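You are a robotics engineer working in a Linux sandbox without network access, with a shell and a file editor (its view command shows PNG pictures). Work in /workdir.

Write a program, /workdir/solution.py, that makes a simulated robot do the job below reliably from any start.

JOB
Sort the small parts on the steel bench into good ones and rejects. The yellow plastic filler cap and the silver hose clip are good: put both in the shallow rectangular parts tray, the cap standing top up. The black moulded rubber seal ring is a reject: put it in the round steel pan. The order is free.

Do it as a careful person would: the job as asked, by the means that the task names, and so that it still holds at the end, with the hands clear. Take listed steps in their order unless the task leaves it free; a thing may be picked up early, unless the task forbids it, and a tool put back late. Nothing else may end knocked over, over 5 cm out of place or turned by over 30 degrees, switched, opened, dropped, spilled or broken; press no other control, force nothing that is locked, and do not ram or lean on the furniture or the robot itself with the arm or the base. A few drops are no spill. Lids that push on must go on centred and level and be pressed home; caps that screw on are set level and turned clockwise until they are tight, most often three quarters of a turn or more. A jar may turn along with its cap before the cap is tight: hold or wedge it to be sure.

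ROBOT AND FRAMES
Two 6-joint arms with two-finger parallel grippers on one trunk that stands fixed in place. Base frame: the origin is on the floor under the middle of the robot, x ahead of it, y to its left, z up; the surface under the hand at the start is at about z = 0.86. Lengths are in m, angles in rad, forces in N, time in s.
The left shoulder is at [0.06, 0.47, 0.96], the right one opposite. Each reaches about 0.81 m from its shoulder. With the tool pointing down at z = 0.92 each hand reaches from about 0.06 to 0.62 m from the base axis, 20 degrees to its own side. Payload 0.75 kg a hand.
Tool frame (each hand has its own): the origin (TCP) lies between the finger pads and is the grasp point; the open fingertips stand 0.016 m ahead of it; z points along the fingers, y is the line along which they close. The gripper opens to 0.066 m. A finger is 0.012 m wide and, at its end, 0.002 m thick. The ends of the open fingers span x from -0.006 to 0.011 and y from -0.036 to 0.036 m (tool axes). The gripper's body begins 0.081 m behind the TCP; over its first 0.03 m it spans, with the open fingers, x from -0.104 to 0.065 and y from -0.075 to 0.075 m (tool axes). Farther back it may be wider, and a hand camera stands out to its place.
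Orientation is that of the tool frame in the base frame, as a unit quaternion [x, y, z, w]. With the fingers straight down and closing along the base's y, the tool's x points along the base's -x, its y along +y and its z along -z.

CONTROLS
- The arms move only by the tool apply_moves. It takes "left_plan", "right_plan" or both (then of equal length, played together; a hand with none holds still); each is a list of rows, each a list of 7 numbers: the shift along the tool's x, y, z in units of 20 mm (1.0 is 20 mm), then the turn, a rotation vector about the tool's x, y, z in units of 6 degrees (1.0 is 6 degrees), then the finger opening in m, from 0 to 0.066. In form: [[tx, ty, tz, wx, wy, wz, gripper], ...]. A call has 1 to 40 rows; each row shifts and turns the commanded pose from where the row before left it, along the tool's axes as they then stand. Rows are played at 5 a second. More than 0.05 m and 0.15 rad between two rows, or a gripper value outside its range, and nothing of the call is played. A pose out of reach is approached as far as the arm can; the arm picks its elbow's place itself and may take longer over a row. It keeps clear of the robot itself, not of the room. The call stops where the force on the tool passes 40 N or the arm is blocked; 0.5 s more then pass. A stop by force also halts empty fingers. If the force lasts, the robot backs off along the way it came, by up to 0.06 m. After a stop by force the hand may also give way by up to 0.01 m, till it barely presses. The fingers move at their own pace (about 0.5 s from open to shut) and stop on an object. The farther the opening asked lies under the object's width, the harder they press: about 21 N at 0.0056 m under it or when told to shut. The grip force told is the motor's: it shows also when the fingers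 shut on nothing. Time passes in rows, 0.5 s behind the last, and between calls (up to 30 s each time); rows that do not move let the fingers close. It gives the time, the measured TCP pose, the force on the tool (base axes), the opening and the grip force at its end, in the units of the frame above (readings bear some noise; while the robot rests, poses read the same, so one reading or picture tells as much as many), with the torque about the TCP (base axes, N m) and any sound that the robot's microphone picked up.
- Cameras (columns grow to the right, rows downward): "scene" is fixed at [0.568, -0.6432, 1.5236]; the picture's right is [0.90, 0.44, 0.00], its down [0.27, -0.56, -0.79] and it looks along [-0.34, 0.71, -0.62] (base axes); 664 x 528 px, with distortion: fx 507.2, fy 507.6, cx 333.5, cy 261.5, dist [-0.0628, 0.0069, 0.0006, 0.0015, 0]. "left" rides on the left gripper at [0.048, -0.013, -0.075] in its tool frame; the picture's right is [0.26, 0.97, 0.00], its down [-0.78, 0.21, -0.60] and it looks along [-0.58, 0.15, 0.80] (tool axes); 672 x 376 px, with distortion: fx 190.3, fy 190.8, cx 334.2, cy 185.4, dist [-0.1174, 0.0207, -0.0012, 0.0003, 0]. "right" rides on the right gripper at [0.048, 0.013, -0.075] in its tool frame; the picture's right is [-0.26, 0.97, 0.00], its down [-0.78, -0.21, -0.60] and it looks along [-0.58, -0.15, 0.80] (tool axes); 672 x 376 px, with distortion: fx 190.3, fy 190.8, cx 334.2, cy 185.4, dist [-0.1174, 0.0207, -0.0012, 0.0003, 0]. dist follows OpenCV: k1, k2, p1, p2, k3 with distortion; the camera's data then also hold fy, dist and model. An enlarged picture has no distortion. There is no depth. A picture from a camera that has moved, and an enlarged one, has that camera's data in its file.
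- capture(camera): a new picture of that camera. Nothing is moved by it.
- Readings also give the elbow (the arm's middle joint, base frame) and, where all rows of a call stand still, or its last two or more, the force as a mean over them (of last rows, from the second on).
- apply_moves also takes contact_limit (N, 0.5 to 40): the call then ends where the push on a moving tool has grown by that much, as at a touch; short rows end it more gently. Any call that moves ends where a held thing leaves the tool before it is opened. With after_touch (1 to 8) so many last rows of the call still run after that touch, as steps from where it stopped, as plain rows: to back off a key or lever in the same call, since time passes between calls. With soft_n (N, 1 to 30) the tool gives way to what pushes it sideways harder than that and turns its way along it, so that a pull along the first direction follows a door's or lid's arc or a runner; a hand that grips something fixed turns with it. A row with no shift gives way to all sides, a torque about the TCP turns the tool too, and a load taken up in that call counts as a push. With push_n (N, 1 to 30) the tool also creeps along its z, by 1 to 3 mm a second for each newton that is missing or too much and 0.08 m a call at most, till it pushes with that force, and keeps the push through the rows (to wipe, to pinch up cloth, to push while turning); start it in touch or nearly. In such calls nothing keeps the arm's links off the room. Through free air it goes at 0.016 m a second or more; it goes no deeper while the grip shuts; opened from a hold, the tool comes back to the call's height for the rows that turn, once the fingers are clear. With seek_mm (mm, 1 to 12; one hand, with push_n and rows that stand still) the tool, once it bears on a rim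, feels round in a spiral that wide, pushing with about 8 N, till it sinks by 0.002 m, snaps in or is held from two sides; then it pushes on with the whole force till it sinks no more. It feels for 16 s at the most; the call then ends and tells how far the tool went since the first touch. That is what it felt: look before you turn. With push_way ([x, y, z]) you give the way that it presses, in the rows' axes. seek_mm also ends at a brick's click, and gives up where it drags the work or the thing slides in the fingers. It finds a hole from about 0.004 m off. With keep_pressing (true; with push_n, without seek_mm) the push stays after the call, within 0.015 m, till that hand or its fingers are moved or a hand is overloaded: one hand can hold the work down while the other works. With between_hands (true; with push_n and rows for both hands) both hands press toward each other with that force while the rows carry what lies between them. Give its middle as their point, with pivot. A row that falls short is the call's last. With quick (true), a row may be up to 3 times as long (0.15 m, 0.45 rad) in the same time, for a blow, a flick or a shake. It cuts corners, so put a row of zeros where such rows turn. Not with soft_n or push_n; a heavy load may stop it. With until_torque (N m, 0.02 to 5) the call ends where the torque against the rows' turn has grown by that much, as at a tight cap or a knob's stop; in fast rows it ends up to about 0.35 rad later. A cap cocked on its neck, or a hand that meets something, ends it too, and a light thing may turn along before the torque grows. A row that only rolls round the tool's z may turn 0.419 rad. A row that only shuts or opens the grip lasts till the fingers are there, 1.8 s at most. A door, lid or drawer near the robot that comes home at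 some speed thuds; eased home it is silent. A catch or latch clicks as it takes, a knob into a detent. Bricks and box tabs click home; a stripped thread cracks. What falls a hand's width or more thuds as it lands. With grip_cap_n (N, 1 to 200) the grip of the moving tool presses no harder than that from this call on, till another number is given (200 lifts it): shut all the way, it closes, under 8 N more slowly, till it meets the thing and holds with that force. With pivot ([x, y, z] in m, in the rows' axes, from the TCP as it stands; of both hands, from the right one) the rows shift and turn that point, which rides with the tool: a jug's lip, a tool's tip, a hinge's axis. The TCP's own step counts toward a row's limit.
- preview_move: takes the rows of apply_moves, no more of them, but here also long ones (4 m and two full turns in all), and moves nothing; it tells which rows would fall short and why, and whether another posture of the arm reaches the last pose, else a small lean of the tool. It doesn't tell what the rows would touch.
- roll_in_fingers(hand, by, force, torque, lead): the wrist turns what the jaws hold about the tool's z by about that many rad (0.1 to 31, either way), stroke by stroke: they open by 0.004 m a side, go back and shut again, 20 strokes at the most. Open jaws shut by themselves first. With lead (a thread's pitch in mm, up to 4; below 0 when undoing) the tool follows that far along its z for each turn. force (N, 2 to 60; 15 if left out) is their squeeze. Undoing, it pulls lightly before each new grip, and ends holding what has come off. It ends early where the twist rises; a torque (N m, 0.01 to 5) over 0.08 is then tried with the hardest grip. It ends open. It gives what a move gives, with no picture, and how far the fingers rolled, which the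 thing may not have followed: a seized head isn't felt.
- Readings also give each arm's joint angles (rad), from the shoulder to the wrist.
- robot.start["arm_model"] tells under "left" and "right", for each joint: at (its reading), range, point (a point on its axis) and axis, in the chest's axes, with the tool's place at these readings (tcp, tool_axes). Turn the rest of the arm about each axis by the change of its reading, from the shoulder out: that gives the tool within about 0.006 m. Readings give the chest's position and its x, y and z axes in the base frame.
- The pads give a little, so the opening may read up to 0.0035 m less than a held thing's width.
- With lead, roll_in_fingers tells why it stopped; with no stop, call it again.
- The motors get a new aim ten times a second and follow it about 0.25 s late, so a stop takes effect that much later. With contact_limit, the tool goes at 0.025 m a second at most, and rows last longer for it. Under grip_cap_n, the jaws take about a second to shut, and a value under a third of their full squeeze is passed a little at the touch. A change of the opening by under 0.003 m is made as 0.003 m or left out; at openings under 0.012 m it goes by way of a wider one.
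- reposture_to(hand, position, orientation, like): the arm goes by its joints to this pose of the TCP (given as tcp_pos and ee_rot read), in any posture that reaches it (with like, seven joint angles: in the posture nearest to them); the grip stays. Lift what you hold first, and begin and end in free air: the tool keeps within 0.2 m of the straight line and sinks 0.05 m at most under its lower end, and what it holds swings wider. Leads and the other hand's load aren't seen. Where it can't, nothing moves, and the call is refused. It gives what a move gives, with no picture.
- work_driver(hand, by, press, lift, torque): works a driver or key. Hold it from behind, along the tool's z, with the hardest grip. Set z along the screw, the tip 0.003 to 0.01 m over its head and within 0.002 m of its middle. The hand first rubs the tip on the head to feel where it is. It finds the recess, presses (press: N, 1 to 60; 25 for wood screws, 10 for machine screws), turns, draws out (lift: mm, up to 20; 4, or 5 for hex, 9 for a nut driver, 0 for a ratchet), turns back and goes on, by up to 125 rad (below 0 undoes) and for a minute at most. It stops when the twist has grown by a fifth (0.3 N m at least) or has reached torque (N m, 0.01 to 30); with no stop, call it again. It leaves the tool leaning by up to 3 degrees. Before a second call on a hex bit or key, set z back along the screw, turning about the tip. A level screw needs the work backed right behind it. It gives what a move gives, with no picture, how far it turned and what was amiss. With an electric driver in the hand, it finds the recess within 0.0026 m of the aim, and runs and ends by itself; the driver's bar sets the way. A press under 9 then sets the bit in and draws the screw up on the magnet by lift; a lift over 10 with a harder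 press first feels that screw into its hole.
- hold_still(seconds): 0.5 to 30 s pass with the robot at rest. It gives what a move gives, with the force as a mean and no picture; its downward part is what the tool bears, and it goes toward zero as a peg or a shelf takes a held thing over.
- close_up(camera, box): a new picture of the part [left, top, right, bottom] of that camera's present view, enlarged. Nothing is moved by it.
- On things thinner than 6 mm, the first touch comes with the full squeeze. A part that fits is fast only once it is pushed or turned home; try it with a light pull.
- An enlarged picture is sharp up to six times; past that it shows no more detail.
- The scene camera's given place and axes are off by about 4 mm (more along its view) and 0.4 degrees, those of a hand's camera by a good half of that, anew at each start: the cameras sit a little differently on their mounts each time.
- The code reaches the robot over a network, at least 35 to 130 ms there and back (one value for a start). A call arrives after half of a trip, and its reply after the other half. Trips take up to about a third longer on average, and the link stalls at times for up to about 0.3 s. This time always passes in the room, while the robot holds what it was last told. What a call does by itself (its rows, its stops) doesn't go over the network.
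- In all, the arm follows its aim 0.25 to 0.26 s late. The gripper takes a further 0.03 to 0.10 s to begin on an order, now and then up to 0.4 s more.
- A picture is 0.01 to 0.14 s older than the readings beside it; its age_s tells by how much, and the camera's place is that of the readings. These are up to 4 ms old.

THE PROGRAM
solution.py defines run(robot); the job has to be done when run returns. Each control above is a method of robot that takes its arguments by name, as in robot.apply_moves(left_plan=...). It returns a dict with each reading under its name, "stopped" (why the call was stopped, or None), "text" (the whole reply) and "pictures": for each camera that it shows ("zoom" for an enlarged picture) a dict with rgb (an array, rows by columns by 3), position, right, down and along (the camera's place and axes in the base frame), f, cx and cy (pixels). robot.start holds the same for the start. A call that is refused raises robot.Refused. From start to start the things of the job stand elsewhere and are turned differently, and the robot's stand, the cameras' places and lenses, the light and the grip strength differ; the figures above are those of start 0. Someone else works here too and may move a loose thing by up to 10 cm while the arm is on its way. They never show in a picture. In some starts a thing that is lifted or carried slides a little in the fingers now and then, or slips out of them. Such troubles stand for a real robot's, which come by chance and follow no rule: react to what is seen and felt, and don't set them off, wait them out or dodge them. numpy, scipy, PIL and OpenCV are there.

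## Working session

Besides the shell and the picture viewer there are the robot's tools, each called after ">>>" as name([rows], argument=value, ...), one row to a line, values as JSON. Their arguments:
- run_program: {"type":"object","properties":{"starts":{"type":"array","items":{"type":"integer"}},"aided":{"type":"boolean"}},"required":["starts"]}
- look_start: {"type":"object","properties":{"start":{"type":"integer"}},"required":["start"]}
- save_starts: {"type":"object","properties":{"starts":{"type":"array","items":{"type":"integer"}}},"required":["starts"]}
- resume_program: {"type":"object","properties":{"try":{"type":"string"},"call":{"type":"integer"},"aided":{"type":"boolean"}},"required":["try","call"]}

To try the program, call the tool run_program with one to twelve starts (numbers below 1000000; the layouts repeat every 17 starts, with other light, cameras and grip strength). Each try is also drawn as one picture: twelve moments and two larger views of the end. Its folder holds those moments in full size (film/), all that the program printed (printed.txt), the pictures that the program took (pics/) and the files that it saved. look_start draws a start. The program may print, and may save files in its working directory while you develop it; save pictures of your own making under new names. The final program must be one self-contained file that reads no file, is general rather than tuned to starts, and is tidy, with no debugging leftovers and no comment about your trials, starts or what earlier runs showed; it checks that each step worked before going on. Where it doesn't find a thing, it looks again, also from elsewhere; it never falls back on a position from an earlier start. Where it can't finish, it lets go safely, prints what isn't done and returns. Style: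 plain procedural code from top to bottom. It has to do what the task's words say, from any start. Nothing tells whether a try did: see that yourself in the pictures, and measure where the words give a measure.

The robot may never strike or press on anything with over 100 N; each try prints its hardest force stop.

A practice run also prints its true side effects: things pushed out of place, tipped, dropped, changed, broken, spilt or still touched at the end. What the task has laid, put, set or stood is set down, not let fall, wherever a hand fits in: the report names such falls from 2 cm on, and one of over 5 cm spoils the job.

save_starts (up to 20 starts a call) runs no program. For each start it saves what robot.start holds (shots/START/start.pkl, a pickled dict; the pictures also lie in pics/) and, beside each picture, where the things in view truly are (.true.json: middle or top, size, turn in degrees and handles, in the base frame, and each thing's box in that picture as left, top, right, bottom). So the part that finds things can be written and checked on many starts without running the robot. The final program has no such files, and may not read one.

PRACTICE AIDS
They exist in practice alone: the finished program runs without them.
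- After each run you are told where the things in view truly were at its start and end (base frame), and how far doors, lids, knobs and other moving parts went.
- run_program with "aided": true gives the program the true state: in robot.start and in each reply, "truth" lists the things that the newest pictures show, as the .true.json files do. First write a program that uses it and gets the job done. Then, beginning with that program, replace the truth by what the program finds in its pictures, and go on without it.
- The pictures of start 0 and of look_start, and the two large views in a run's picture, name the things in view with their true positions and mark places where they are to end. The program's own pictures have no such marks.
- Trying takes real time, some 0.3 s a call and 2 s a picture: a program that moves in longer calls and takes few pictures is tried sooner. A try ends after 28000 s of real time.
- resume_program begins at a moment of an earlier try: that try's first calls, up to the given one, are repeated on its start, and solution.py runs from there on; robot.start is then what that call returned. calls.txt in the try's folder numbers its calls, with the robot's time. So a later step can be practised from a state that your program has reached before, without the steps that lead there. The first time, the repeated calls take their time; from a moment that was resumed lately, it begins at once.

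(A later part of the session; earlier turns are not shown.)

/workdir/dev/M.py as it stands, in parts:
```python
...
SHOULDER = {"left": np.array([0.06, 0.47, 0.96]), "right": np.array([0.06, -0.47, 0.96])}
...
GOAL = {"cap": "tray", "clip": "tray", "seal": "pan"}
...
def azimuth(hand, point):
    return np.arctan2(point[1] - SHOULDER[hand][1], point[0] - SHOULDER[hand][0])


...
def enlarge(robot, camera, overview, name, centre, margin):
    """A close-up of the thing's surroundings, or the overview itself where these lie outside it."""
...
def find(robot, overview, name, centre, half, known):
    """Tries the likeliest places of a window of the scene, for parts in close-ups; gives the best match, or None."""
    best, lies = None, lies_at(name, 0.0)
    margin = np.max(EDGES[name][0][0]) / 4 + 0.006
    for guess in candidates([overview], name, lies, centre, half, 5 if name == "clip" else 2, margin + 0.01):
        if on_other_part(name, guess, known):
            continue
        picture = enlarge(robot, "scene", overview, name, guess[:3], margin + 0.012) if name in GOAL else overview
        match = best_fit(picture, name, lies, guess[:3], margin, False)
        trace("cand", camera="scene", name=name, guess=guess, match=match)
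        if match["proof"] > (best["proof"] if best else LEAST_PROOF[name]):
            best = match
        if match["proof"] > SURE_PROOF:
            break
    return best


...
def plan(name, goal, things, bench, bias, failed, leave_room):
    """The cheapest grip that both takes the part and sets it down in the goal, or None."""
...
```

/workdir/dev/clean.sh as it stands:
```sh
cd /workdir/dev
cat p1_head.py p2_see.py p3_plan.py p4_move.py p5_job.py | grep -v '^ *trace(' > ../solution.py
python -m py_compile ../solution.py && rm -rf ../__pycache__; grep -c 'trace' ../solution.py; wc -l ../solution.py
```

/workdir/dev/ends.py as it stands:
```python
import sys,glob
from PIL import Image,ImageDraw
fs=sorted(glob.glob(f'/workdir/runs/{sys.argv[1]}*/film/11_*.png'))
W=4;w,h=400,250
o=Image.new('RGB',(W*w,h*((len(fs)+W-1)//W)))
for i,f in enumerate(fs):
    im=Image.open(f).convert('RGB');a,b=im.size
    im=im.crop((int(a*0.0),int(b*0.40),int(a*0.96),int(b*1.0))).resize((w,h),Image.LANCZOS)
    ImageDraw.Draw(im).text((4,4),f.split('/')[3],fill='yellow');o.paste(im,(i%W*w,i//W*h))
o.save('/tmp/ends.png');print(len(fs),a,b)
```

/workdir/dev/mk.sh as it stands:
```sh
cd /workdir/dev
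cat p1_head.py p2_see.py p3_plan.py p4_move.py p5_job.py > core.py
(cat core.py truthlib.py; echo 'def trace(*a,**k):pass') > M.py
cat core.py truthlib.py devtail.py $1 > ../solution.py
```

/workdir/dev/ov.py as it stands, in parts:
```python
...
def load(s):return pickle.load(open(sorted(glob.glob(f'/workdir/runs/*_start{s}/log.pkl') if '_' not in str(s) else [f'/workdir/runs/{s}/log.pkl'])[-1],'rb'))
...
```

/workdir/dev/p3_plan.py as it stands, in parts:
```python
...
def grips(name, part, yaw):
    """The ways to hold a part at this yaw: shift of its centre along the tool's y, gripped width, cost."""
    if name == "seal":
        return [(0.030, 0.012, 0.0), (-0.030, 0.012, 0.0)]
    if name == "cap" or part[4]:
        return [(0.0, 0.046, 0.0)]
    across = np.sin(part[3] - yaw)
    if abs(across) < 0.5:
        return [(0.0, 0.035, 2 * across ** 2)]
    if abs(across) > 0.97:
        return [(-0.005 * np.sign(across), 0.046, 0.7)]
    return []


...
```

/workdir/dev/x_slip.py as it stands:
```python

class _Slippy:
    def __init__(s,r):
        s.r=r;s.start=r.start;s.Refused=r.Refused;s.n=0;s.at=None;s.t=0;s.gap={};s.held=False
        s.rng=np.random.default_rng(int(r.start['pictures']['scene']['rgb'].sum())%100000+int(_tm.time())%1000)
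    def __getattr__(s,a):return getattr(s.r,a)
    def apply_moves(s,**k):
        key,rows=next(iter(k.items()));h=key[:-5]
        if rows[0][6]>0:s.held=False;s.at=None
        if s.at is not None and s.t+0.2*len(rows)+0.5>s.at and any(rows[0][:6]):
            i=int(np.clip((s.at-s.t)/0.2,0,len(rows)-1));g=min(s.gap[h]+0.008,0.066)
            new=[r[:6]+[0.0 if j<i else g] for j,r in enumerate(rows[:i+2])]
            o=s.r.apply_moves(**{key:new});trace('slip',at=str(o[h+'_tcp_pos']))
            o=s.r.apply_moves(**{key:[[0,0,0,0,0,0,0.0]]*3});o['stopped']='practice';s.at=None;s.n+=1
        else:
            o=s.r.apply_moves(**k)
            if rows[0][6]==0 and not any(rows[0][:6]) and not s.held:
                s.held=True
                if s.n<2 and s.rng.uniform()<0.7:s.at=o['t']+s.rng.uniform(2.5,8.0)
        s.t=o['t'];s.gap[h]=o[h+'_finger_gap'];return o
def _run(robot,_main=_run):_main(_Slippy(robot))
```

```bash
cd /workdir/dev; python - <<'E'
p=open('p2_see.py').read()
p=p.replace('''    """Tries the likeliest places of a window of the scene, for parts in close-ups; gives the best match, or None."""''','''    """Tries the likeliest places of a window of the scene, small things in close-ups; gives the best match, or None."""''')
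p=p.replace('''        picture = enlarge(robot, "scene", overview, name, guess[:3], margin + 0.012) if name in GOAL else overview
''','''        picture = overview if name in GOAL.values() else enlarge(robot, "scene", overview, name, guess[:3], margin + 0.012)
''')
open('p2_see.py','w').write(p)
E
sh mk.sh; cat > t_wide.py <<'E'
from M import *
import M,pickle,glob,sys
og=M.grips
def mk(c):
    def g(name,part,yaw):return [(s,w,c if name=='clip' and w>.04 and not part[4] else k) for s,w,k in og(name,part,yaw)]
    return g
for f in sorted(glob.glob('../runs/019*/log.pkl')+glob.glob('../runs/020*/log.pkl')):
    L=pickle.load(open(f,'rb'))
    for e in L:
        if e['tag']=='survey':th=e['things']
        if e['tag']=='job' and e['job']['name']=='clip' and e['job']['width']>.04:
            o=[]
            for c in(.7,2,4,50):
                M.grips=mk(c);j=M.plan('clip','tray',th,None,{h:np.zeros(3) for h in SHOULDER},[],False)
                o.append(f"{c}: w{j['width']} {j['hand'][0]}{np.degrees(j['lean']):.0f} turn {np.degrees(j['yaw']-azimuth(j['hand'],th['clip'])):.0f} {j['cost']:.1f}/{j['total']:.1f}")
            print(f.split('/')[2],' | '.join(o))
E
python t_wide.py; grep -h -o 'GRIP gap=4[0-4][0-9.]*' ../runs/0*/trace.txt | sort | tr '\n' ' '
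```

```text
020_start609 0.7: w0.046 l35 turn 30 2.4/3.1 | 2: w0.035 r30 turn 20 1.1/3.6 | 4: w0.035 r30 turn 20 1.1/3.6 | 50: w0.035 r30 turn 20 1.1/3.6
020_start610 0.7: w0.046 r10 turn -30 0.9/1.3 | 2: w0.035 r20 turn -90 2.2/2.3 | 4: w0.035 r20 turn -90 2.2/2.3 | 50: w0.035 r20 turn -90 2.2/2.3
GRIP gap=41.4 GRIP gap=41.4 GRIP gap=41.4 GRIP gap=41.6 GRIP gap=41.6 GRIP gap=41.7 GRIP gap=41.7 GRIP gap=41.8 GRIP gap=41.8 GRIP gap=41.8 GRIP gap=41.8 GRIP gap=41.9 GRIP gap=42.0 GRIP gap=42.1 GRIP gap=42.2 GRIP gap=43.7 GRIP gap=43.8 GRIP gap=44.2 
```

```bash
cd /workdir/dev; sed -i 's/return \[(-0.005 \* np.sign(across), 0.046, 0.7)\]/return [(-0.005 * np.sign(across), 0.046, 2.0)]/' p3_plan.py; grep -n '0.046, 2.0' p3_plan.py; sh clean.sh; cd ..; python -m pyflakes solution.py 2>&1 | head; grep -n -E 'open\(|pickle|truth|print\(|import ' solution.py; awk 'length>130' solution.py | wc -l; python - <<'E'
import ast,re
s=open('/workdir/solution.py').read();t=ast.parse(s)
names=[n.name for n in t.body if isinstance(n,ast.FunctionDef)]+[x.id for n in t.body if isinstance(n,ast.Assign) for x in ast.walk(n.targets[0]) if isinstance(x,ast.Name)]
print([n for n in names if len(re.findall(r'\b'+n+r'\b',s))<2])
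E
grep -n '^ *#' solution.py
```

```text
15:        return [(-0.005 * np.sign(across), 0.046, 2.0)]
0
984 ../solution.py
python3.13: No module named pyflakes
7:import cv2
8:import numpy as np
9:from scipy.spatial.transform import Rotation
975:        print(f"Stopping, as the robot refused a call: {refusal}")
982:        print(f"Not done: the {name} is not set down in the {GOAL[name]}.")
984:        print("Done: the cap and the clip are in the tray, the seal is in the pan.")
2
['run']
32:# Level edges of each thing, the clearest first: radius or half sides, height, where it shows (1 on the side
33:# that faces the camera, -1 on the far side, 0 all round) and its step from inside out (1 down, -1 up, 0 either).
45:# The share of a thing's edges that has to show for it to count as found, and the share that leaves no doubt.
50:# The cap's rib and the clip's screw housing: distance from the centre, height of the axis, half length.
53:# How a part may lie after a slip, as height and tilt: leaning, on its side, on the sponge or on the pan's rim.
57:# ---------------------------------------------------------------- geometry
195:# ---------------------------------------------------------------- seeing
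517:# ---------------------------------------------------------------- planning
688:# ---------------------------------------------------------------- moving
793:# ---------------------------------------------------------------- the job
```

>>> run_program(starts=[2001,2002,2003,2004,2005,2006,2007,2008,2009,2010,2011,2012])

```text
start 2001: the program ran to its end; ended at 166 s after 155 calls; force stops 0; side effects: none; picture: runs/021_start2001/film.png
truly, at the start (base frame, m): oil filler cap middle [0.33, -0.08, 0.873], turned -90.0 degrees; parts tray top [0.52, -0.08, 0.863], turned -90.0 degrees; 36 mm hose clip middle [0.26, -0.138, 0.866], turned -65.0 degrees; 72 mm oil seal middle [0.31, 0.009, 0.865], turned -124.0 degrees; drip pan middle [0.311, 0.156, 0.893], turned -87.0 degrees; parts tray middle [0.52, -0.08, 0.875], turned -90.0 degrees; sponge middle [0.52, -0.25, 0.876]; fitting bench bushes drawer middle [0.342, 0.01, 0.721], slid to 0.0 (shut 0.0, open 0.288); combination spanner middle [0.53, 0.259, 0.864], turned -96.0 degrees
truly, at the end (base frame, m): oil filler cap middle [0.507, -0.133, 0.876], turned -158.0 degrees; parts tray top [0.52, -0.079, 0.863], turned -90.0 degrees; 36 mm hose clip middle [0.528, -0.057, 0.869], turned -106.0 degrees; 72 mm oil seal middle [0.336, 0.16, 0.869], turned -110.0 degrees; drip pan middle [0.314, 0.158, 0.893], turned -87.0 degrees; 62 mm ball bearing middle [0.59, 0.4, 0.869], turned -90.0 degrees
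truly, parts that move: fitting bench bushes drawer slides from 0 (shut) to 288 (open) mm: 0 at the start, 0 to 0 on the way, 0 at the end; fitting bench sockets drawer slides from 0 (shut) to 288 (open) mm: 0 at the start, 0 to 0 on the way, 0 at the end; fitting bench springs drawer slides from 0 (shut) to 288 (open) mm: 0 at the start, 0 to 0 on the way, 0 at the end; valve spring retainer slides from 0 (shut) to 18 (open) mm: -0 at the start, -0 to -0 on the way, -0 at the end
Done: the cap and the clip are in the tray, the seal is in the pan.

start 2002: the program ran to its end; ended at 137 s after 142 calls; force stops 0; side effects: none; picture: runs/021_start2002/film.png
truly, at the start (base frame, m): oil filler cap middle [0.33, 0.07, 0.873], turned -90.0 degrees; parts tray top [0.52, 0.07, 0.863], turned -90.0 degrees; 36 mm hose clip middle [0.391, 0.092, 0.866], turned -176.0 degrees; 72 mm oil seal middle [0.29, 0.178, 0.865], turned 139.0 degrees; drip pan middle [0.354, 0.353, 0.893], turned 95.0 degrees; combination spanner middle [0.53, 0.409, 0.864], turned -96.0 degrees
truly, at the end (base frame, m): oil filler cap middle [0.511, 0.124, 0.876], turned -71.0 degrees; parts tray top [0.519, 0.075, 0.863], turned -90.0 degrees; 36 mm hose clip middle [0.531, 0.056, 0.869], turned 113.0 degrees; 72 mm oil seal middle [0.355, 0.342, 0.869], turned 162.0 degrees; drip pan middle [0.356, 0.357, 0.893], turned 95.0 degrees; combination spanner middle [0.53, 0.409, 0.864], turned -96.0 degrees; 62 mm ball bearing middle [0.59, 0.55, 0.869], turned -90.0 degrees
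truly, parts that move: fitting bench bushes drawer slides from 0 (shut) to 288 (open) mm: 0 at the start, 0 to 0 on the way, 0 at the end; fitting bench springs drawer slides from 0 (shut) to 288 (open) mm: 0 at the start, 0 to 0 on the way, 0 at the end; valve spring retainer slides from 0 (shut) to 18 (open) mm: -0 at the start, -0 to -0 on the way, -0 at the end
Done: the cap and the clip are in the tray, the seal is in the pan.

start 2003: the program ran to its end; ended at 156 s after 151 calls; force stops 0; side effects: none; picture: runs/021_start2003/film.png
truly, at the start (base frame, m): oil filler cap middle [0.33, 0.07, 0.873], turned -90.0 degrees; parts tray top [0.52, 0.07, 0.863], turned -90.0 degrees; 36 mm hose clip middle [0.388, -0.087, 0.866], turned -111.0 degrees; 72 mm oil seal middle [0.355, 0.193, 0.865], turned 81.0 degrees; drip pan middle [0.359, 0.459, 0.893], turned 155.0 degrees; combination spanner middle [0.53, 0.409, 0.864], turned -96.0 degrees; parts tray middle [0.52, 0.07, 0.875], turned -90.0 degrees; fitting bench bushes drawer middle [0.342, 0.16, 0.721], slid to 0.0 (shut 0.0, open 0.288); wrench socket middle [0.65, 0.33, 0.879], turned -90.0 degrees
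truly, at the end (base frame, m): oil filler cap middle [0.511, 0.116, 0.876], turned -31.0 degrees; parts tray top [0.52, 0.07, 0.863], turned -90.0 degrees; 36 mm hose clip middle [0.52, 0.01, 0.869], turned -112.0 degrees; 72 mm oil seal middle [0.362, 0.444, 0.869], turned 93.0 degrees; drip pan middle [0.361, 0.465, 0.893], turned 155.0 degrees; combination spanner middle [0.53, 0.409, 0.864], turned -96.0 degrees; 62 mm ball bearing middle [0.59, 0.55, 0.869], turned -90.0 degrees
truly, parts that move: fitting bench bushes drawer slides from 0 (shut) to 288 (open) mm: 0 at the start, 0 to 0 on the way, 0 at the end; fitting bench springs drawer slides from 0 (shut) to 288 (open) mm: 0 at the start, 0 to 0 on the way, 0 at the end; valve spring retainer slides from 0 (shut) to 18 (open) mm: -0 at the start, -0 to -0 on the way, -0 at the end
Done: the cap and the clip are in the tray, the seal is in the pan.

start 2004: the program ran to its end; ended at 146 s after 143 calls; force stops 0; side effects: none; picture: runs/021_start2004/film.png
truly, at the start (base frame, m): oil filler cap middle [0.33, -0.18, 0.873], turned -90.0 degrees; parts tray top [0.52, -0.18, 0.863], turned -90.0 degrees; 36 mm hose clip middle [0.395, -0.154, 0.866], turned 111.0 degrees; 72 mm oil seal middle [0.311, -0.092, 0.865], turned -48.0 degrees; drip pan middle [0.342, 0.232, 0.893], turned -165.0 degrees; parts tray middle [0.52, -0.18, 0.875], turned -90.0 degrees; combination spanner middle [0.53, 0.159, 0.864], turned -96.0 degrees; sponge middle [0.52, -0.35, 0.876]; fitting bench bushes drawer middle [0.342, -0.09, 0.721], slid to 0.0 (shut 0.0, open 0.288); wrench socket middle [0.65, 0.08, 0.879], turned -90.0 degrees
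truly, at the end (base frame, m): oil filler cap middle [0.501, -0.156, 0.876], turned -144.0 degrees; parts tray top [0.52, -0.184, 0.863], turned -90.0 degrees; 36 mm hose clip middle [0.525, -0.236, 0.869], turned 145.0 degrees; 72 mm oil seal middle [0.364, 0.24, 0.869], turned 22.0 degrees; drip pan middle [0.343, 0.235, 0.893], turned -165.0 degrees; sponge middle [0.52, -0.35, 0.876]
truly, parts that move: fitting bench bushes drawer slides from 0 (shut) to 288 (open) mm: 0 at the start, 0 to 0 on the way, 0 at the end; fitting bench sockets drawer slides from 0 (shut) to 288 (open) mm: 0 at the start, 0 to 0 on the way, 0 at the end; valve spring retainer slides from 0 (shut) to 18 (open) mm: -0 at the start, -0 to -0 on the way, -0 at the end
Done: the cap and the clip are in the tray, the seal is in the pan.

start 2005: the program ran to its end; ended at 140 s after 141 calls; force stops 0; side effects: none; picture: runs/021_start2005/film.png
truly, at the start (base frame, m): oil filler cap middle [0.33, -0.08, 0.873], turned -90.0 degrees; parts tray top [0.52, -0.08, 0.863], turned -90.0 degrees; 36 mm hose clip middle [0.352, -0.238, 0.866], turned 27.0 degrees; 72 mm oil seal middle [0.346, 0.016, 0.865], turned -27.0 degrees; drip pan middle [0.339, 0.286, 0.893], turned -35.0 degrees; sponge middle [0.52, -0.25, 0.876]; parts tray middle [0.52, -0.08, 0.875], turned -90.0 degrees; combination spanner middle [0.53, 0.259, 0.864], turned -96.0 degrees; fitting bench bushes drawer middle [0.342, 0.01, 0.721], slid to 0.0 (shut 0.0, open 0.288)
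truly, at the end (base frame, m): oil filler cap middle [0.534, -0.078, 0.876], turned -79.0 degrees; parts tray top [0.519, -0.083, 0.863], turned -90.0 degrees; 36 mm hose clip middle [0.516, -0.133, 0.869], turned 13.0 degrees; 72 mm oil seal middle [0.342, 0.263, 0.869], turned -4.0 degrees; drip pan middle [0.339, 0.287, 0.893], turned -35.0 degrees; 62 mm ball bearing middle [0.59, 0.4, 0.869], turned -90.0 degrees
truly, parts that move: fitting bench bushes drawer slides from 0 (shut) to 288 (open) mm: 0 at the start, 0 to 0 on the way, 0 at the end; fitting bench sockets drawer slides from 0 (shut) to 288 (open) mm: 0 at the start, 0 to 0 on the way, 0 at the end; fitting bench springs drawer slides from 0 (shut) to 288 (open) mm: 0 at the start, 0 to 0 on the way, 0 at the end; valve spring retainer slides from 0 (shut) to 18 (open) mm: -0 at the start, -0 to -0 on the way, -0 at the end
Done: the cap and the clip are in the tray, the seal is in the pan.

start 2006: the program ran to its end; ended at 181 s after 163 calls; force stops 0; side effects: none; picture: runs/021_start2006/film.png
truly, at the start (base frame, m): oil filler cap middle [0.33, -0.08, 0.873], turned -90.0 degrees; parts tray top [0.52, -0.08, 0.863], turned -90.0 degrees; 36 mm hose clip middle [0.357, -0.238, 0.866], turned -155.0 degrees; 72 mm oil seal middle [0.356, 0.036, 0.865], turned -140.0 degrees; drip pan middle [0.323, 0.208, 0.893], turned -180.0 degrees; sponge middle [0.52, -0.25, 0.876]; parts tray middle [0.52, -0.08, 0.875], turned -90.0 degrees; combination spanner middle [0.53, 0.259, 0.864], turned -96.0 degrees; fitting bench bushes drawer middle [0.342, 0.01, 0.721], slid to 0.0 (shut 0.0, open 0.288)
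truly, at the end (base frame, m): oil filler cap middle [0.51, -0.126, 0.876], turned -152.0 degrees; parts tray top [0.521, -0.079, 0.863], turned -90.0 degrees; 36 mm hose clip middle [0.525, -0.056, 0.869], turned -136.0 degrees; 72 mm oil seal middle [0.344, 0.206, 0.869], turned -149.0 degrees; drip pan middle [0.327, 0.212, 0.893], turned -180.0 degrees; 62 mm ball bearing middle [0.59, 0.4, 0.869], turned -90.0 degrees
truly, parts that move: fitting bench bushes drawer slides from 0 (shut) to 288 (open) mm: 0 at the start, 0 to 0 on the way, 0 at the end; fitting bench sockets drawer slides from 0 (shut) to 288 (open) mm: 0 at the start, 0 to 0 on the way, 0 at the end; fitting bench springs drawer slides from 0 (shut) to 288 (open) mm: 0 at the start, 0 to 0 on the way, 0 at the end; valve spring retainer slides from 0 (shut) to 18 (open) mm: -0 at the start, -0 to -0 on the way, -0 at the end
Done: the cap and the clip are in the tray, the seal is in the pan.

start 2007: the program ran to its end; ended at 176 s after 159 calls; force stops 0; side effects: none; picture: runs/021_start2007/film.png
truly, at the start (base frame, m): oil filler cap middle [0.38, 0.02, 0.873], turned -90.0 degrees; parts tray top [0.57, 0.02, 0.863], turned -90.0 degrees; 36 mm hose clip middle [0.412, -0.137, 0.866], turned -10.0 degrees; 72 mm oil seal middle [0.387, 0.108, 0.865], turned 177.0 degrees; drip pan middle [0.393, 0.297, 0.893], turned -74.0 degrees; sponge middle [0.57, -0.15, 0.876]; parts tray middle [0.57, 0.02, 0.875], turned -90.0 degrees; fitting bench bushes drawer middle [0.392, 0.11, 0.721], slid to 0.0 (shut 0.0, open 0.288); combination spanner middle [0.58, 0.359, 0.864], turned -96.0 degrees
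truly, at the end (base frame, m): oil filler cap middle [0.582, 0.085, 0.876], turned -59.0 degrees; parts tray top [0.569, 0.022, 0.863], turned -90.0 degrees; 36 mm hose clip middle [0.596, -0.012, 0.869], turned 28.0 degrees; 72 mm oil seal middle [0.393, 0.279, 0.869], turned -162.0 degrees; drip pan middle [0.389, 0.293, 0.893], turned -74.0 degrees
truly, parts that move: fitting bench bushes drawer slides from 0 (shut) to 288 (open) mm: 0 at the start, 0 to 0 on the way, 0 at the end; fitting bench sockets drawer slides from 0 (shut) to 288 (open) mm: 0 at the start, 0 to 0 on the way, 0 at the end; fitting bench springs drawer slides from 0 (shut) to 288 (open) mm: 0 at the start, 0 to 0 on the way, 0 at the end; valve spring retainer slides from 0 (shut) to 18 (open) mm: -0 at the start, -0 to -0 on the way, -0 at the end
Done: the cap and the clip are in the tray, the seal is in the pan.

start 2008: the program ran to its end; ended at 187 s after 177 calls; force stops 0; side effects: none; picture: runs/021_start2008/film.png
truly, at the start (base frame, m): oil filler cap middle [0.38, 0.12, 0.873], turned -90.0 degrees; parts tray top [0.57, 0.12, 0.863], turned -90.0 degrees; 36 mm hose clip middle [0.392, -0.059, 0.866], turned 108.0 degrees; 72 mm oil seal middle [0.332, 0.206, 0.865], turned -142.0 degrees; drip pan middle [0.409, 0.472, 0.893], turned -69.0 degrees; combination spanner middle [0.58, 0.459, 0.864], turned -96.0 degrees; parts tray middle [0.57, 0.12, 0.875], turned -90.0 degrees; fitting bench bushes drawer middle [0.392, 0.21, 0.721], slid to 0.0 (shut 0.0, open 0.288); wrench socket middle [0.7, 0.38, 0.879], turned -90.0 degrees
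truly, at the end (base frame, m): oil filler cap middle [0.559, 0.18, 0.876], turned -62.0 degrees; parts tray top [0.569, 0.123, 0.863], turned -90.0 degrees; 36 mm hose clip middle [0.563, 0.1, 0.869], turned 179.0 degrees; 72 mm oil seal middle [0.414, 0.461, 0.869], turned -66.0 degrees; drip pan middle [0.405, 0.478, 0.893], turned -68.0 degrees; combination spanner middle [0.58, 0.459, 0.864], turned -96.0 degrees
truly, parts that move: fitting bench bushes drawer slides from 0 (shut) to 288 (open) mm: 0 at the start, 0 to 0 on the way, 0 at the end; fitting bench springs drawer slides from 0 (shut) to 288 (open) mm: 0 at the start, 0 to 0 on the way, 0 at the end; valve spring retainer slides from 0 (shut) to 18 (open) mm: -0 at the start, -0 to -0 on the way, -0 at the end
Done: the cap and the clip are in the tray, the seal is in the pan.

start 2009: the program ran to its end; ended at 194 s after 178 calls; force stops 0; side effects: none; picture: runs/021_start2009/film.png
truly, at the start (base frame, m): oil filler cap middle [0.33, -0.18, 0.873], turned -90.0 degrees; parts tray top [0.52, -0.18, 0.863], turned -90.0 degrees; 36 mm hose clip middle [0.262, -0.186, 0.866], turned 66.0 degrees; 72 mm oil seal middle [0.296, -0.076, 0.865], turned -162.0 degrees; drip pan middle [0.342, 0.138, 0.893], turned -162.0 degrees; sponge middle [0.52, -0.35, 0.876]; combination spanner middle [0.53, 0.159, 0.864], turned -96.0 degrees; parts tray middle [0.52, -0.18, 0.875], turned -90.0 degrees; fitting bench bushes drawer middle [0.342, -0.09, 0.721], slid to 0.0 (shut 0.0, open 0.288); wrench socket middle [0.65, 0.08, 0.879], turned -90.0 degrees
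truly, at the end (base frame, m): oil filler cap middle [0.522, -0.225, 0.876], turned -59.0 degrees; parts tray top [0.52, -0.184, 0.863], turned -90.0 degrees; 36 mm hose clip middle [0.516, -0.135, 0.869], turned 2.0 degrees; 72 mm oil seal middle [0.364, 0.125, 0.869], turned -165.0 degrees; drip pan middle [0.342, 0.14, 0.893], turned -162.0 degrees; sponge middle [0.52, -0.35, 0.876]
truly, parts that move: fitting bench bushes drawer slides from 0 (shut) to 288 (open) mm: 0 at the start, 0 to 0 on the way, 0 at the end; fitting bench sockets drawer slides from 0 (shut) to 288 (open) mm: 0 at the start, 0 to 0 on the way, 0 at the end; valve spring retainer slides from 0 (shut) to 18 (open) mm: -0 at the start, -0 to -0 on the way, -0 at the end
Done: the cap and the clip are in the tray, the seal is in the pan.

start 2010: the program ran to its end; ended at 170 s after 165 calls; force stops 0; side effects: none; picture: runs/021_start2010/film.png
truly, at the start (base frame, m): oil filler cap middle [0.43, -0.03, 0.873], turned -90.0 degrees; parts tray top [0.62, -0.03, 0.863], turned -90.0 degrees; 36 mm hose clip middle [0.448, -0.162, 0.866], turned -158.0 degrees; 72 mm oil seal middle [0.401, 0.071, 0.865], turned -150.0 degrees; drip pan middle [0.45, 0.279, 0.893], turned 88.0 degrees; parts tray middle [0.62, -0.03, 0.875], turned -90.0 degrees; fitting bench bushes drawer middle [0.442, 0.06, 0.721], slid to 0.0 (shut 0.0, open 0.288); sponge middle [0.62, -0.2, 0.876]
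truly, at the end (base frame, m): oil filler cap middle [0.64, -0.069, 0.876], turned -102.0 degrees; parts tray top [0.619, -0.035, 0.863], turned -90.0 degrees; 36 mm hose clip middle [0.604, -0.108, 0.869], turned 173.0 degrees; 72 mm oil seal middle [0.429, 0.206, 0.869], turned -142.0 degrees; drip pan middle [0.41, 0.209, 0.893], turned 89.0 degrees
truly, parts that move: fitting bench bushes drawer slides from 0 (shut) to 288 (open) mm: 0 at the start, 0 to 0 on the way, 0 at the end; fitting bench springs drawer slides from 0 (shut) to 288 (open) mm: 0 at the start, 0 to 0 on the way, 0 at the end; valve spring retainer slides from 0 (shut) to 18 (open) mm: -0 at the start, -0 to -0 on the way, -0 at the end; fitting bench sockets drawer slides from 0 (shut) to 288 (open) mm: 0 at the start, 0 to 0 on the way, 0 at the end
Done: the cap and the clip are in the tray, the seal is in the pan.

start 2011: the program ran to its end; ended at 196 s after 179 calls; force stops 0; side effects: none; picture: runs/021_start2011/film.png
truly, at the start (base frame, m): oil filler cap middle [0.38, 0.07, 0.873], turned -90.0 degrees; parts tray top [0.57, 0.07, 0.863], turned -90.0 degrees; 36 mm hose clip middle [0.36, -0.068, 0.866], turned 71.0 degrees; 72 mm oil seal middle [0.326, 0.199, 0.865], turned 97.0 degrees; drip pan middle [0.433, 0.476, 0.893], turned 111.0 degrees; combination spanner middle [0.58, 0.409, 0.864], turned -96.0 degrees; parts tray middle [0.57, 0.07, 0.875], turned -90.0 degrees; fitting bench bushes drawer middle [0.392, 0.16, 0.721], slid to 0.0 (shut 0.0, open 0.288); wrench socket middle [0.7, 0.33, 0.879], turned -90.0 degrees; 62 mm ball bearing middle [0.64, 0.55, 0.869], turned -90.0 degrees
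truly, at the end (base frame, m): oil filler cap middle [0.553, 0.121, 0.876], turned -28.0 degrees; parts tray top [0.569, 0.066, 0.863], turned -90.0 degrees; 36 mm hose clip middle [0.578, 0.067, 0.869], turned 118.0 degrees; 72 mm oil seal middle [0.429, 0.491, 0.869], turned 159.0 degrees; drip pan middle [0.432, 0.475, 0.893], turned 110.0 degrees; combination spanner middle [0.58, 0.409, 0.864], turned -96.0 degrees
truly, parts that move: fitting bench bushes drawer slides from 0 (shut) to 288 (open) mm: 0 at the start, 0 to 0 on the way, 0 at the end; fitting bench springs drawer slides from 0 (shut) to 288 (open) mm: 0 at the start, 0 to 0 on the way, 0 at the end; valve spring retainer slides from 0 (shut) to 18 (open) mm: -0 at the start, -0 to -0 on the way, -0 at the end
Done: the cap and the clip are in the tray, the seal is in the pan.

start 2012: the program ran to its end; ended at 149 s after 155 calls; force stops 0; side effects: none; picture: runs/021_start2012/film.png
truly, at the start (base frame, m): oil filler cap middle [0.33, -0.18, 0.873], turned -90.0 degrees; parts tray top [0.52, -0.18, 0.863], turned -90.0 degrees; 36 mm hose clip middle [0.389, -0.314, 0.866], turned 156.0 degrees; 72 mm oil seal middle [0.353, -0.073, 0.865], turned 61.0 degrees; drip pan middle [0.34, 0.214, 0.893], turned -58.0 degrees; sponge middle [0.52, -0.35, 0.876]; parts tray middle [0.52, -0.18, 0.875], turned -90.0 degrees; 62 mm ball bearing middle [0.59, 0.3, 0.869], turned -90.0 degrees; piston middle [0.69, 0.44, 0.894], turned -90.0 degrees; valve tappet middle [0.68, 0.6, 0.884], turned -90.0 degrees; fitting bench sockets drawer middle [0.342, 0.5, 0.721], slid to 0.0 (shut 0.0, open 0.288); plain rocker bush middle [0.64, 0.67, 0.874], turned -90.0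 degrees; valve spring retainer middle [0.69, 0.26, 0.899], slid to -0.0 (shut 0.0, open 0.018); combination spanner middle [0.53, 0.159, 0.864], turned -96.0 degrees; valve spring middle [0.69, 0.26, 0.874], turned -90.0 degrees
truly, at the end (base frame, m): oil filler cap middle [0.494, -0.146, 0.876], turned -139.0 degrees; parts tray top [0.519, -0.172, 0.863], turned -90.0 degrees; 36 mm hose clip middle [0.52, -0.219, 0.869], turned 175.0 degrees; 72 mm oil seal middle [0.362, 0.223, 0.869], turned 119.0 degrees; drip pan middle [0.339, 0.216, 0.893], turned -59.0 degrees; fitting bench sockets drawer middle [0.342, 0.5, 0.721], slid to 0.0 (shut 0.0, open 0.288); sponge middle [0.52, -0.35, 0.876]
truly, parts that move: fitting bench sockets drawer slides from 0 (shut) to 288 (open) mm: 0 at the start, 0 to 0 on the way, 0 at the end; valve spring retainer slides from 0 (shut) to 18 (open) mm: -0 at the start, -0 to -0 on the way, -0 at the end; fitting bench bushes drawer slides from 0 (shut) to 288 (open) mm: 0 at the start, 0 to 0 on the way, 0 at the end
Done: the cap and the clip are in the tray, the seal is in the pan.
```

```bash
cd /workdir; cp solution.py dev/safe2.py; python dev/ends.py 021; head -c 900 runs/021_start2010/calls.txt; echo; ls runs/021_start2010 runs/021_start2010/film; ls runs/021_start2010/pics | head -40 | tr '\n' ' '
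```

```text
12 640 400
1 3.2 s apply_moves
2 6.4 s apply_moves
3 6.5 s capture
4 9.2 s close_up
5 9.5 s close_up
6 9.9 s close_up
7 10.3 s close_up
8 10.7 s close_up
9 15.8 s apply_moves
10 15.9 s capture
11 16.0 s close_up
12 17.5 s apply_moves
13 17.6 s capture
14 17.6 s close_up
15 18.8 s apply_moves
16 19.8 s apply_moves
17 20.6 s apply_moves
18 21.4 s apply_moves
19 22.2 s apply_moves
20 23.4 s apply_moves
21 24.8 s apply_moves
22 26.0 s apply_moves
23 27.0 s apply_moves
24 27.9 s apply_moves
25 31.5 s apply_moves
26 31.6 s capture
27 34.3 s close_up
28 34.6 s close_up
29 35.0 s close_up
30 35.4 s close_up
31 35.9 s close_up
32 41.3 s apply_moves
33 41.4 s capture
34 41.5 s close_up
35 43.1 s apply_moves
36 43.2 s capture
37 43.3 s close_up
38 44.5 s apply_moves
39 45.3 s apply_moves
40 46.1 s apply_moves
41 46.9 s apply_moves
42 47.7 s apply_moves
43 48.5 s apply_moves
44 49.3 s apply_moves
45 50.6 s app
runs/021_start2010:
calls.txt
film
film.png
pics
printed.txt
solution.py

runs/021_start2010/film:
00_0s.png
01_16s.png
02_32s.png
03_47s.png
04_62s.png
05_76s.png
06_97s.png
07_108s.png
08_120s.png
09_136s.png
10_154s.png
11_170s.png
000_left.json 000_left.png 000_right.json 000_right.png 000_scene.json 000_scene.png 004_scene.json 004_scene.png 005_zoom.json 005_zoom.png 006_zoom.json 006_zoom.png 007_zoom.json 007_zoom.png 008_zoom.json 008_zoom.png 009_zoom.json 009_zoom.png 012_left.json 012_left.png 013_zoom.json 013_zoom.png 015_left.json 015_left.png 016_zoom.json 016_zoom.png 030_scene.json 030_scene.png 031_zoom.json 031_zoom.png 032_zoom.json 032_zoom.png 033_zoom.json 033_zoom.png 034_zoom.json 034_zoom.png 035_zoom.json 035_zoom.png 038_left.json 038_left.png 
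```

View /tmp/ends.png

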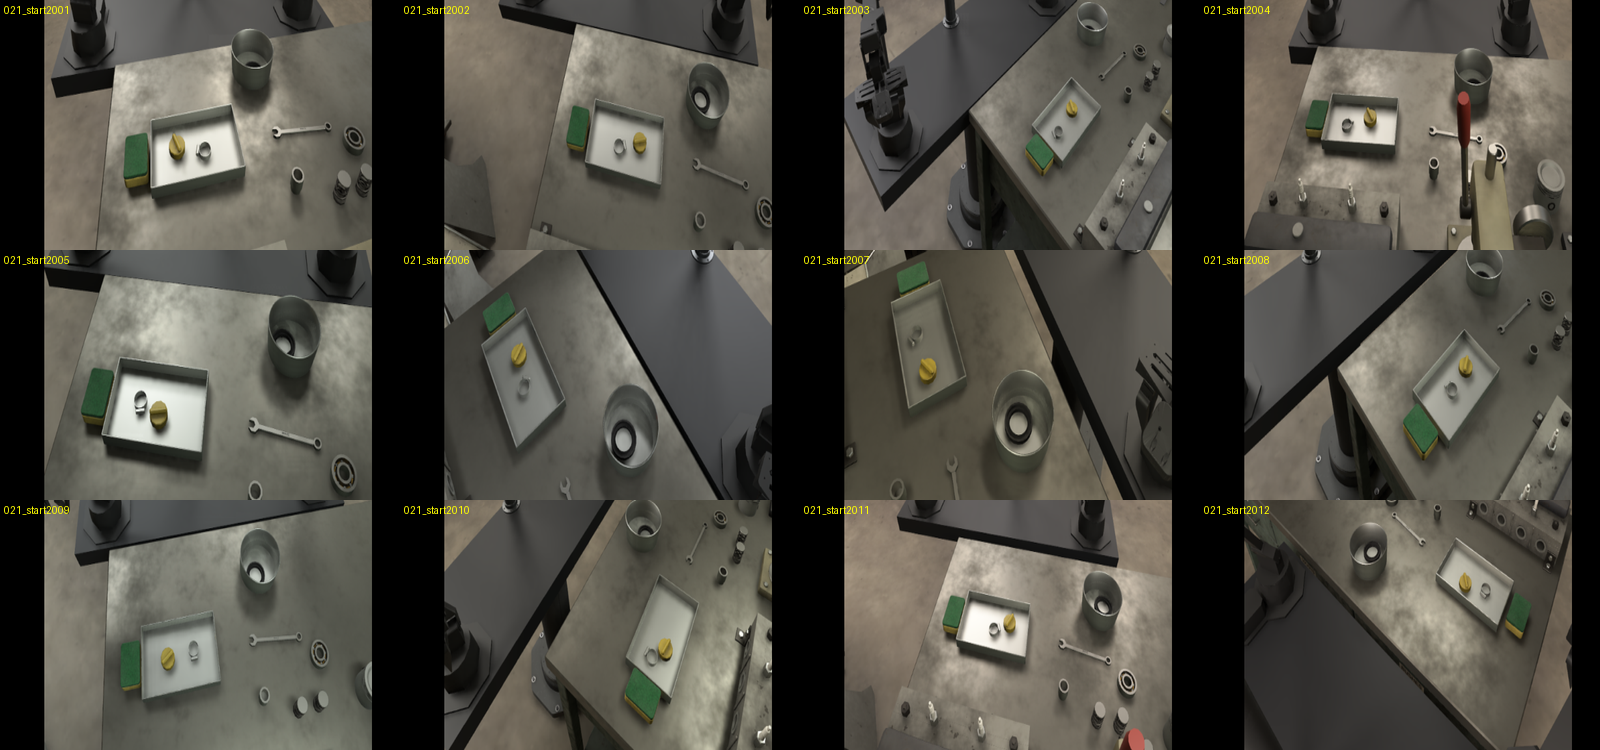

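View /workdir/runs/021_start2010/film.png

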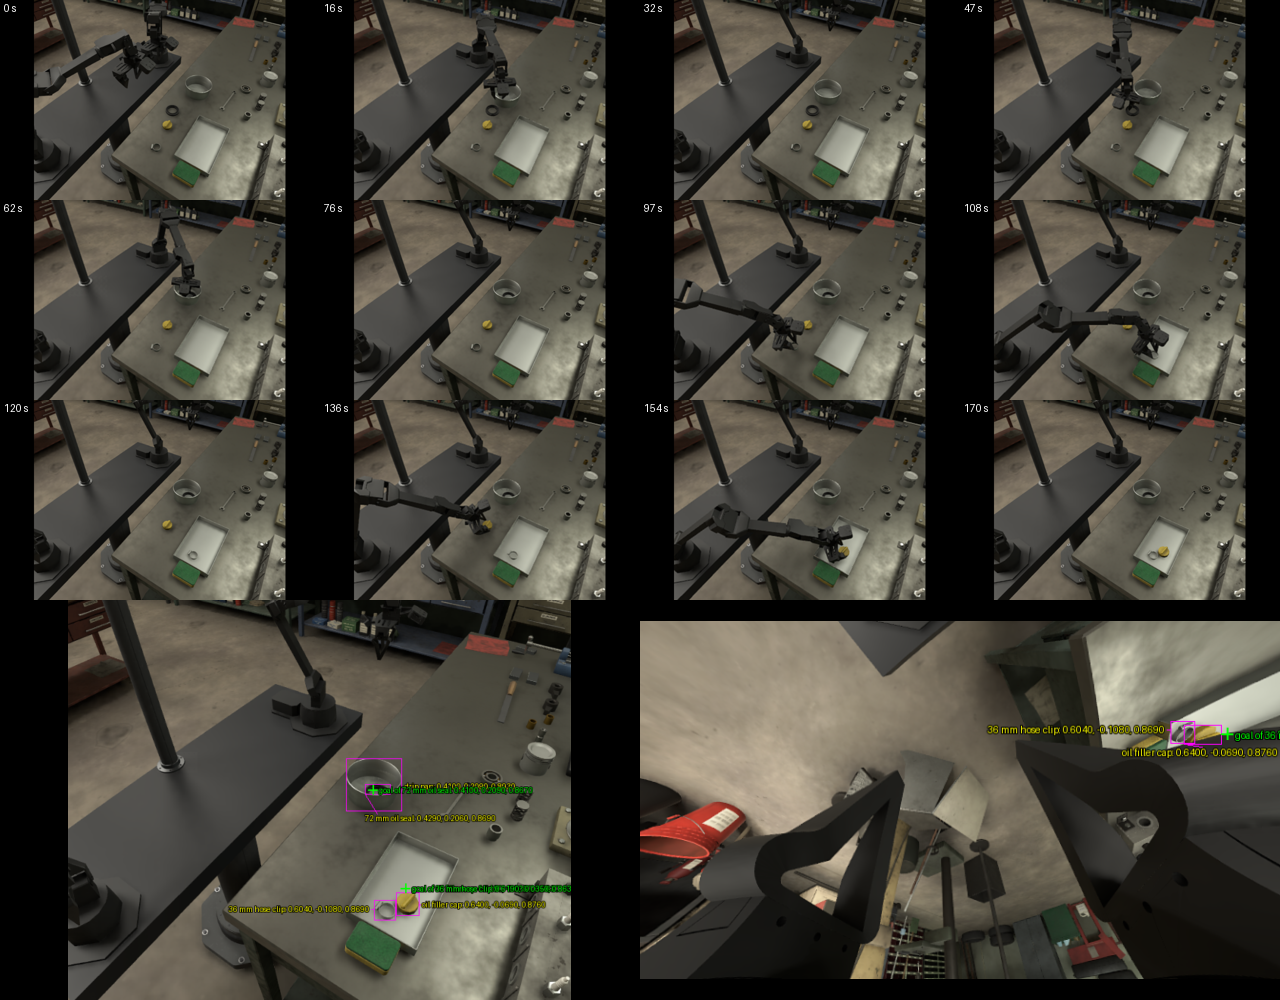

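```bash
cd /workdir/dev; sh mk.sh x_slip.py; python -m py_compile ../solution.py && echo ok; rm -rf ../__pycache__
```

```text
ok
```

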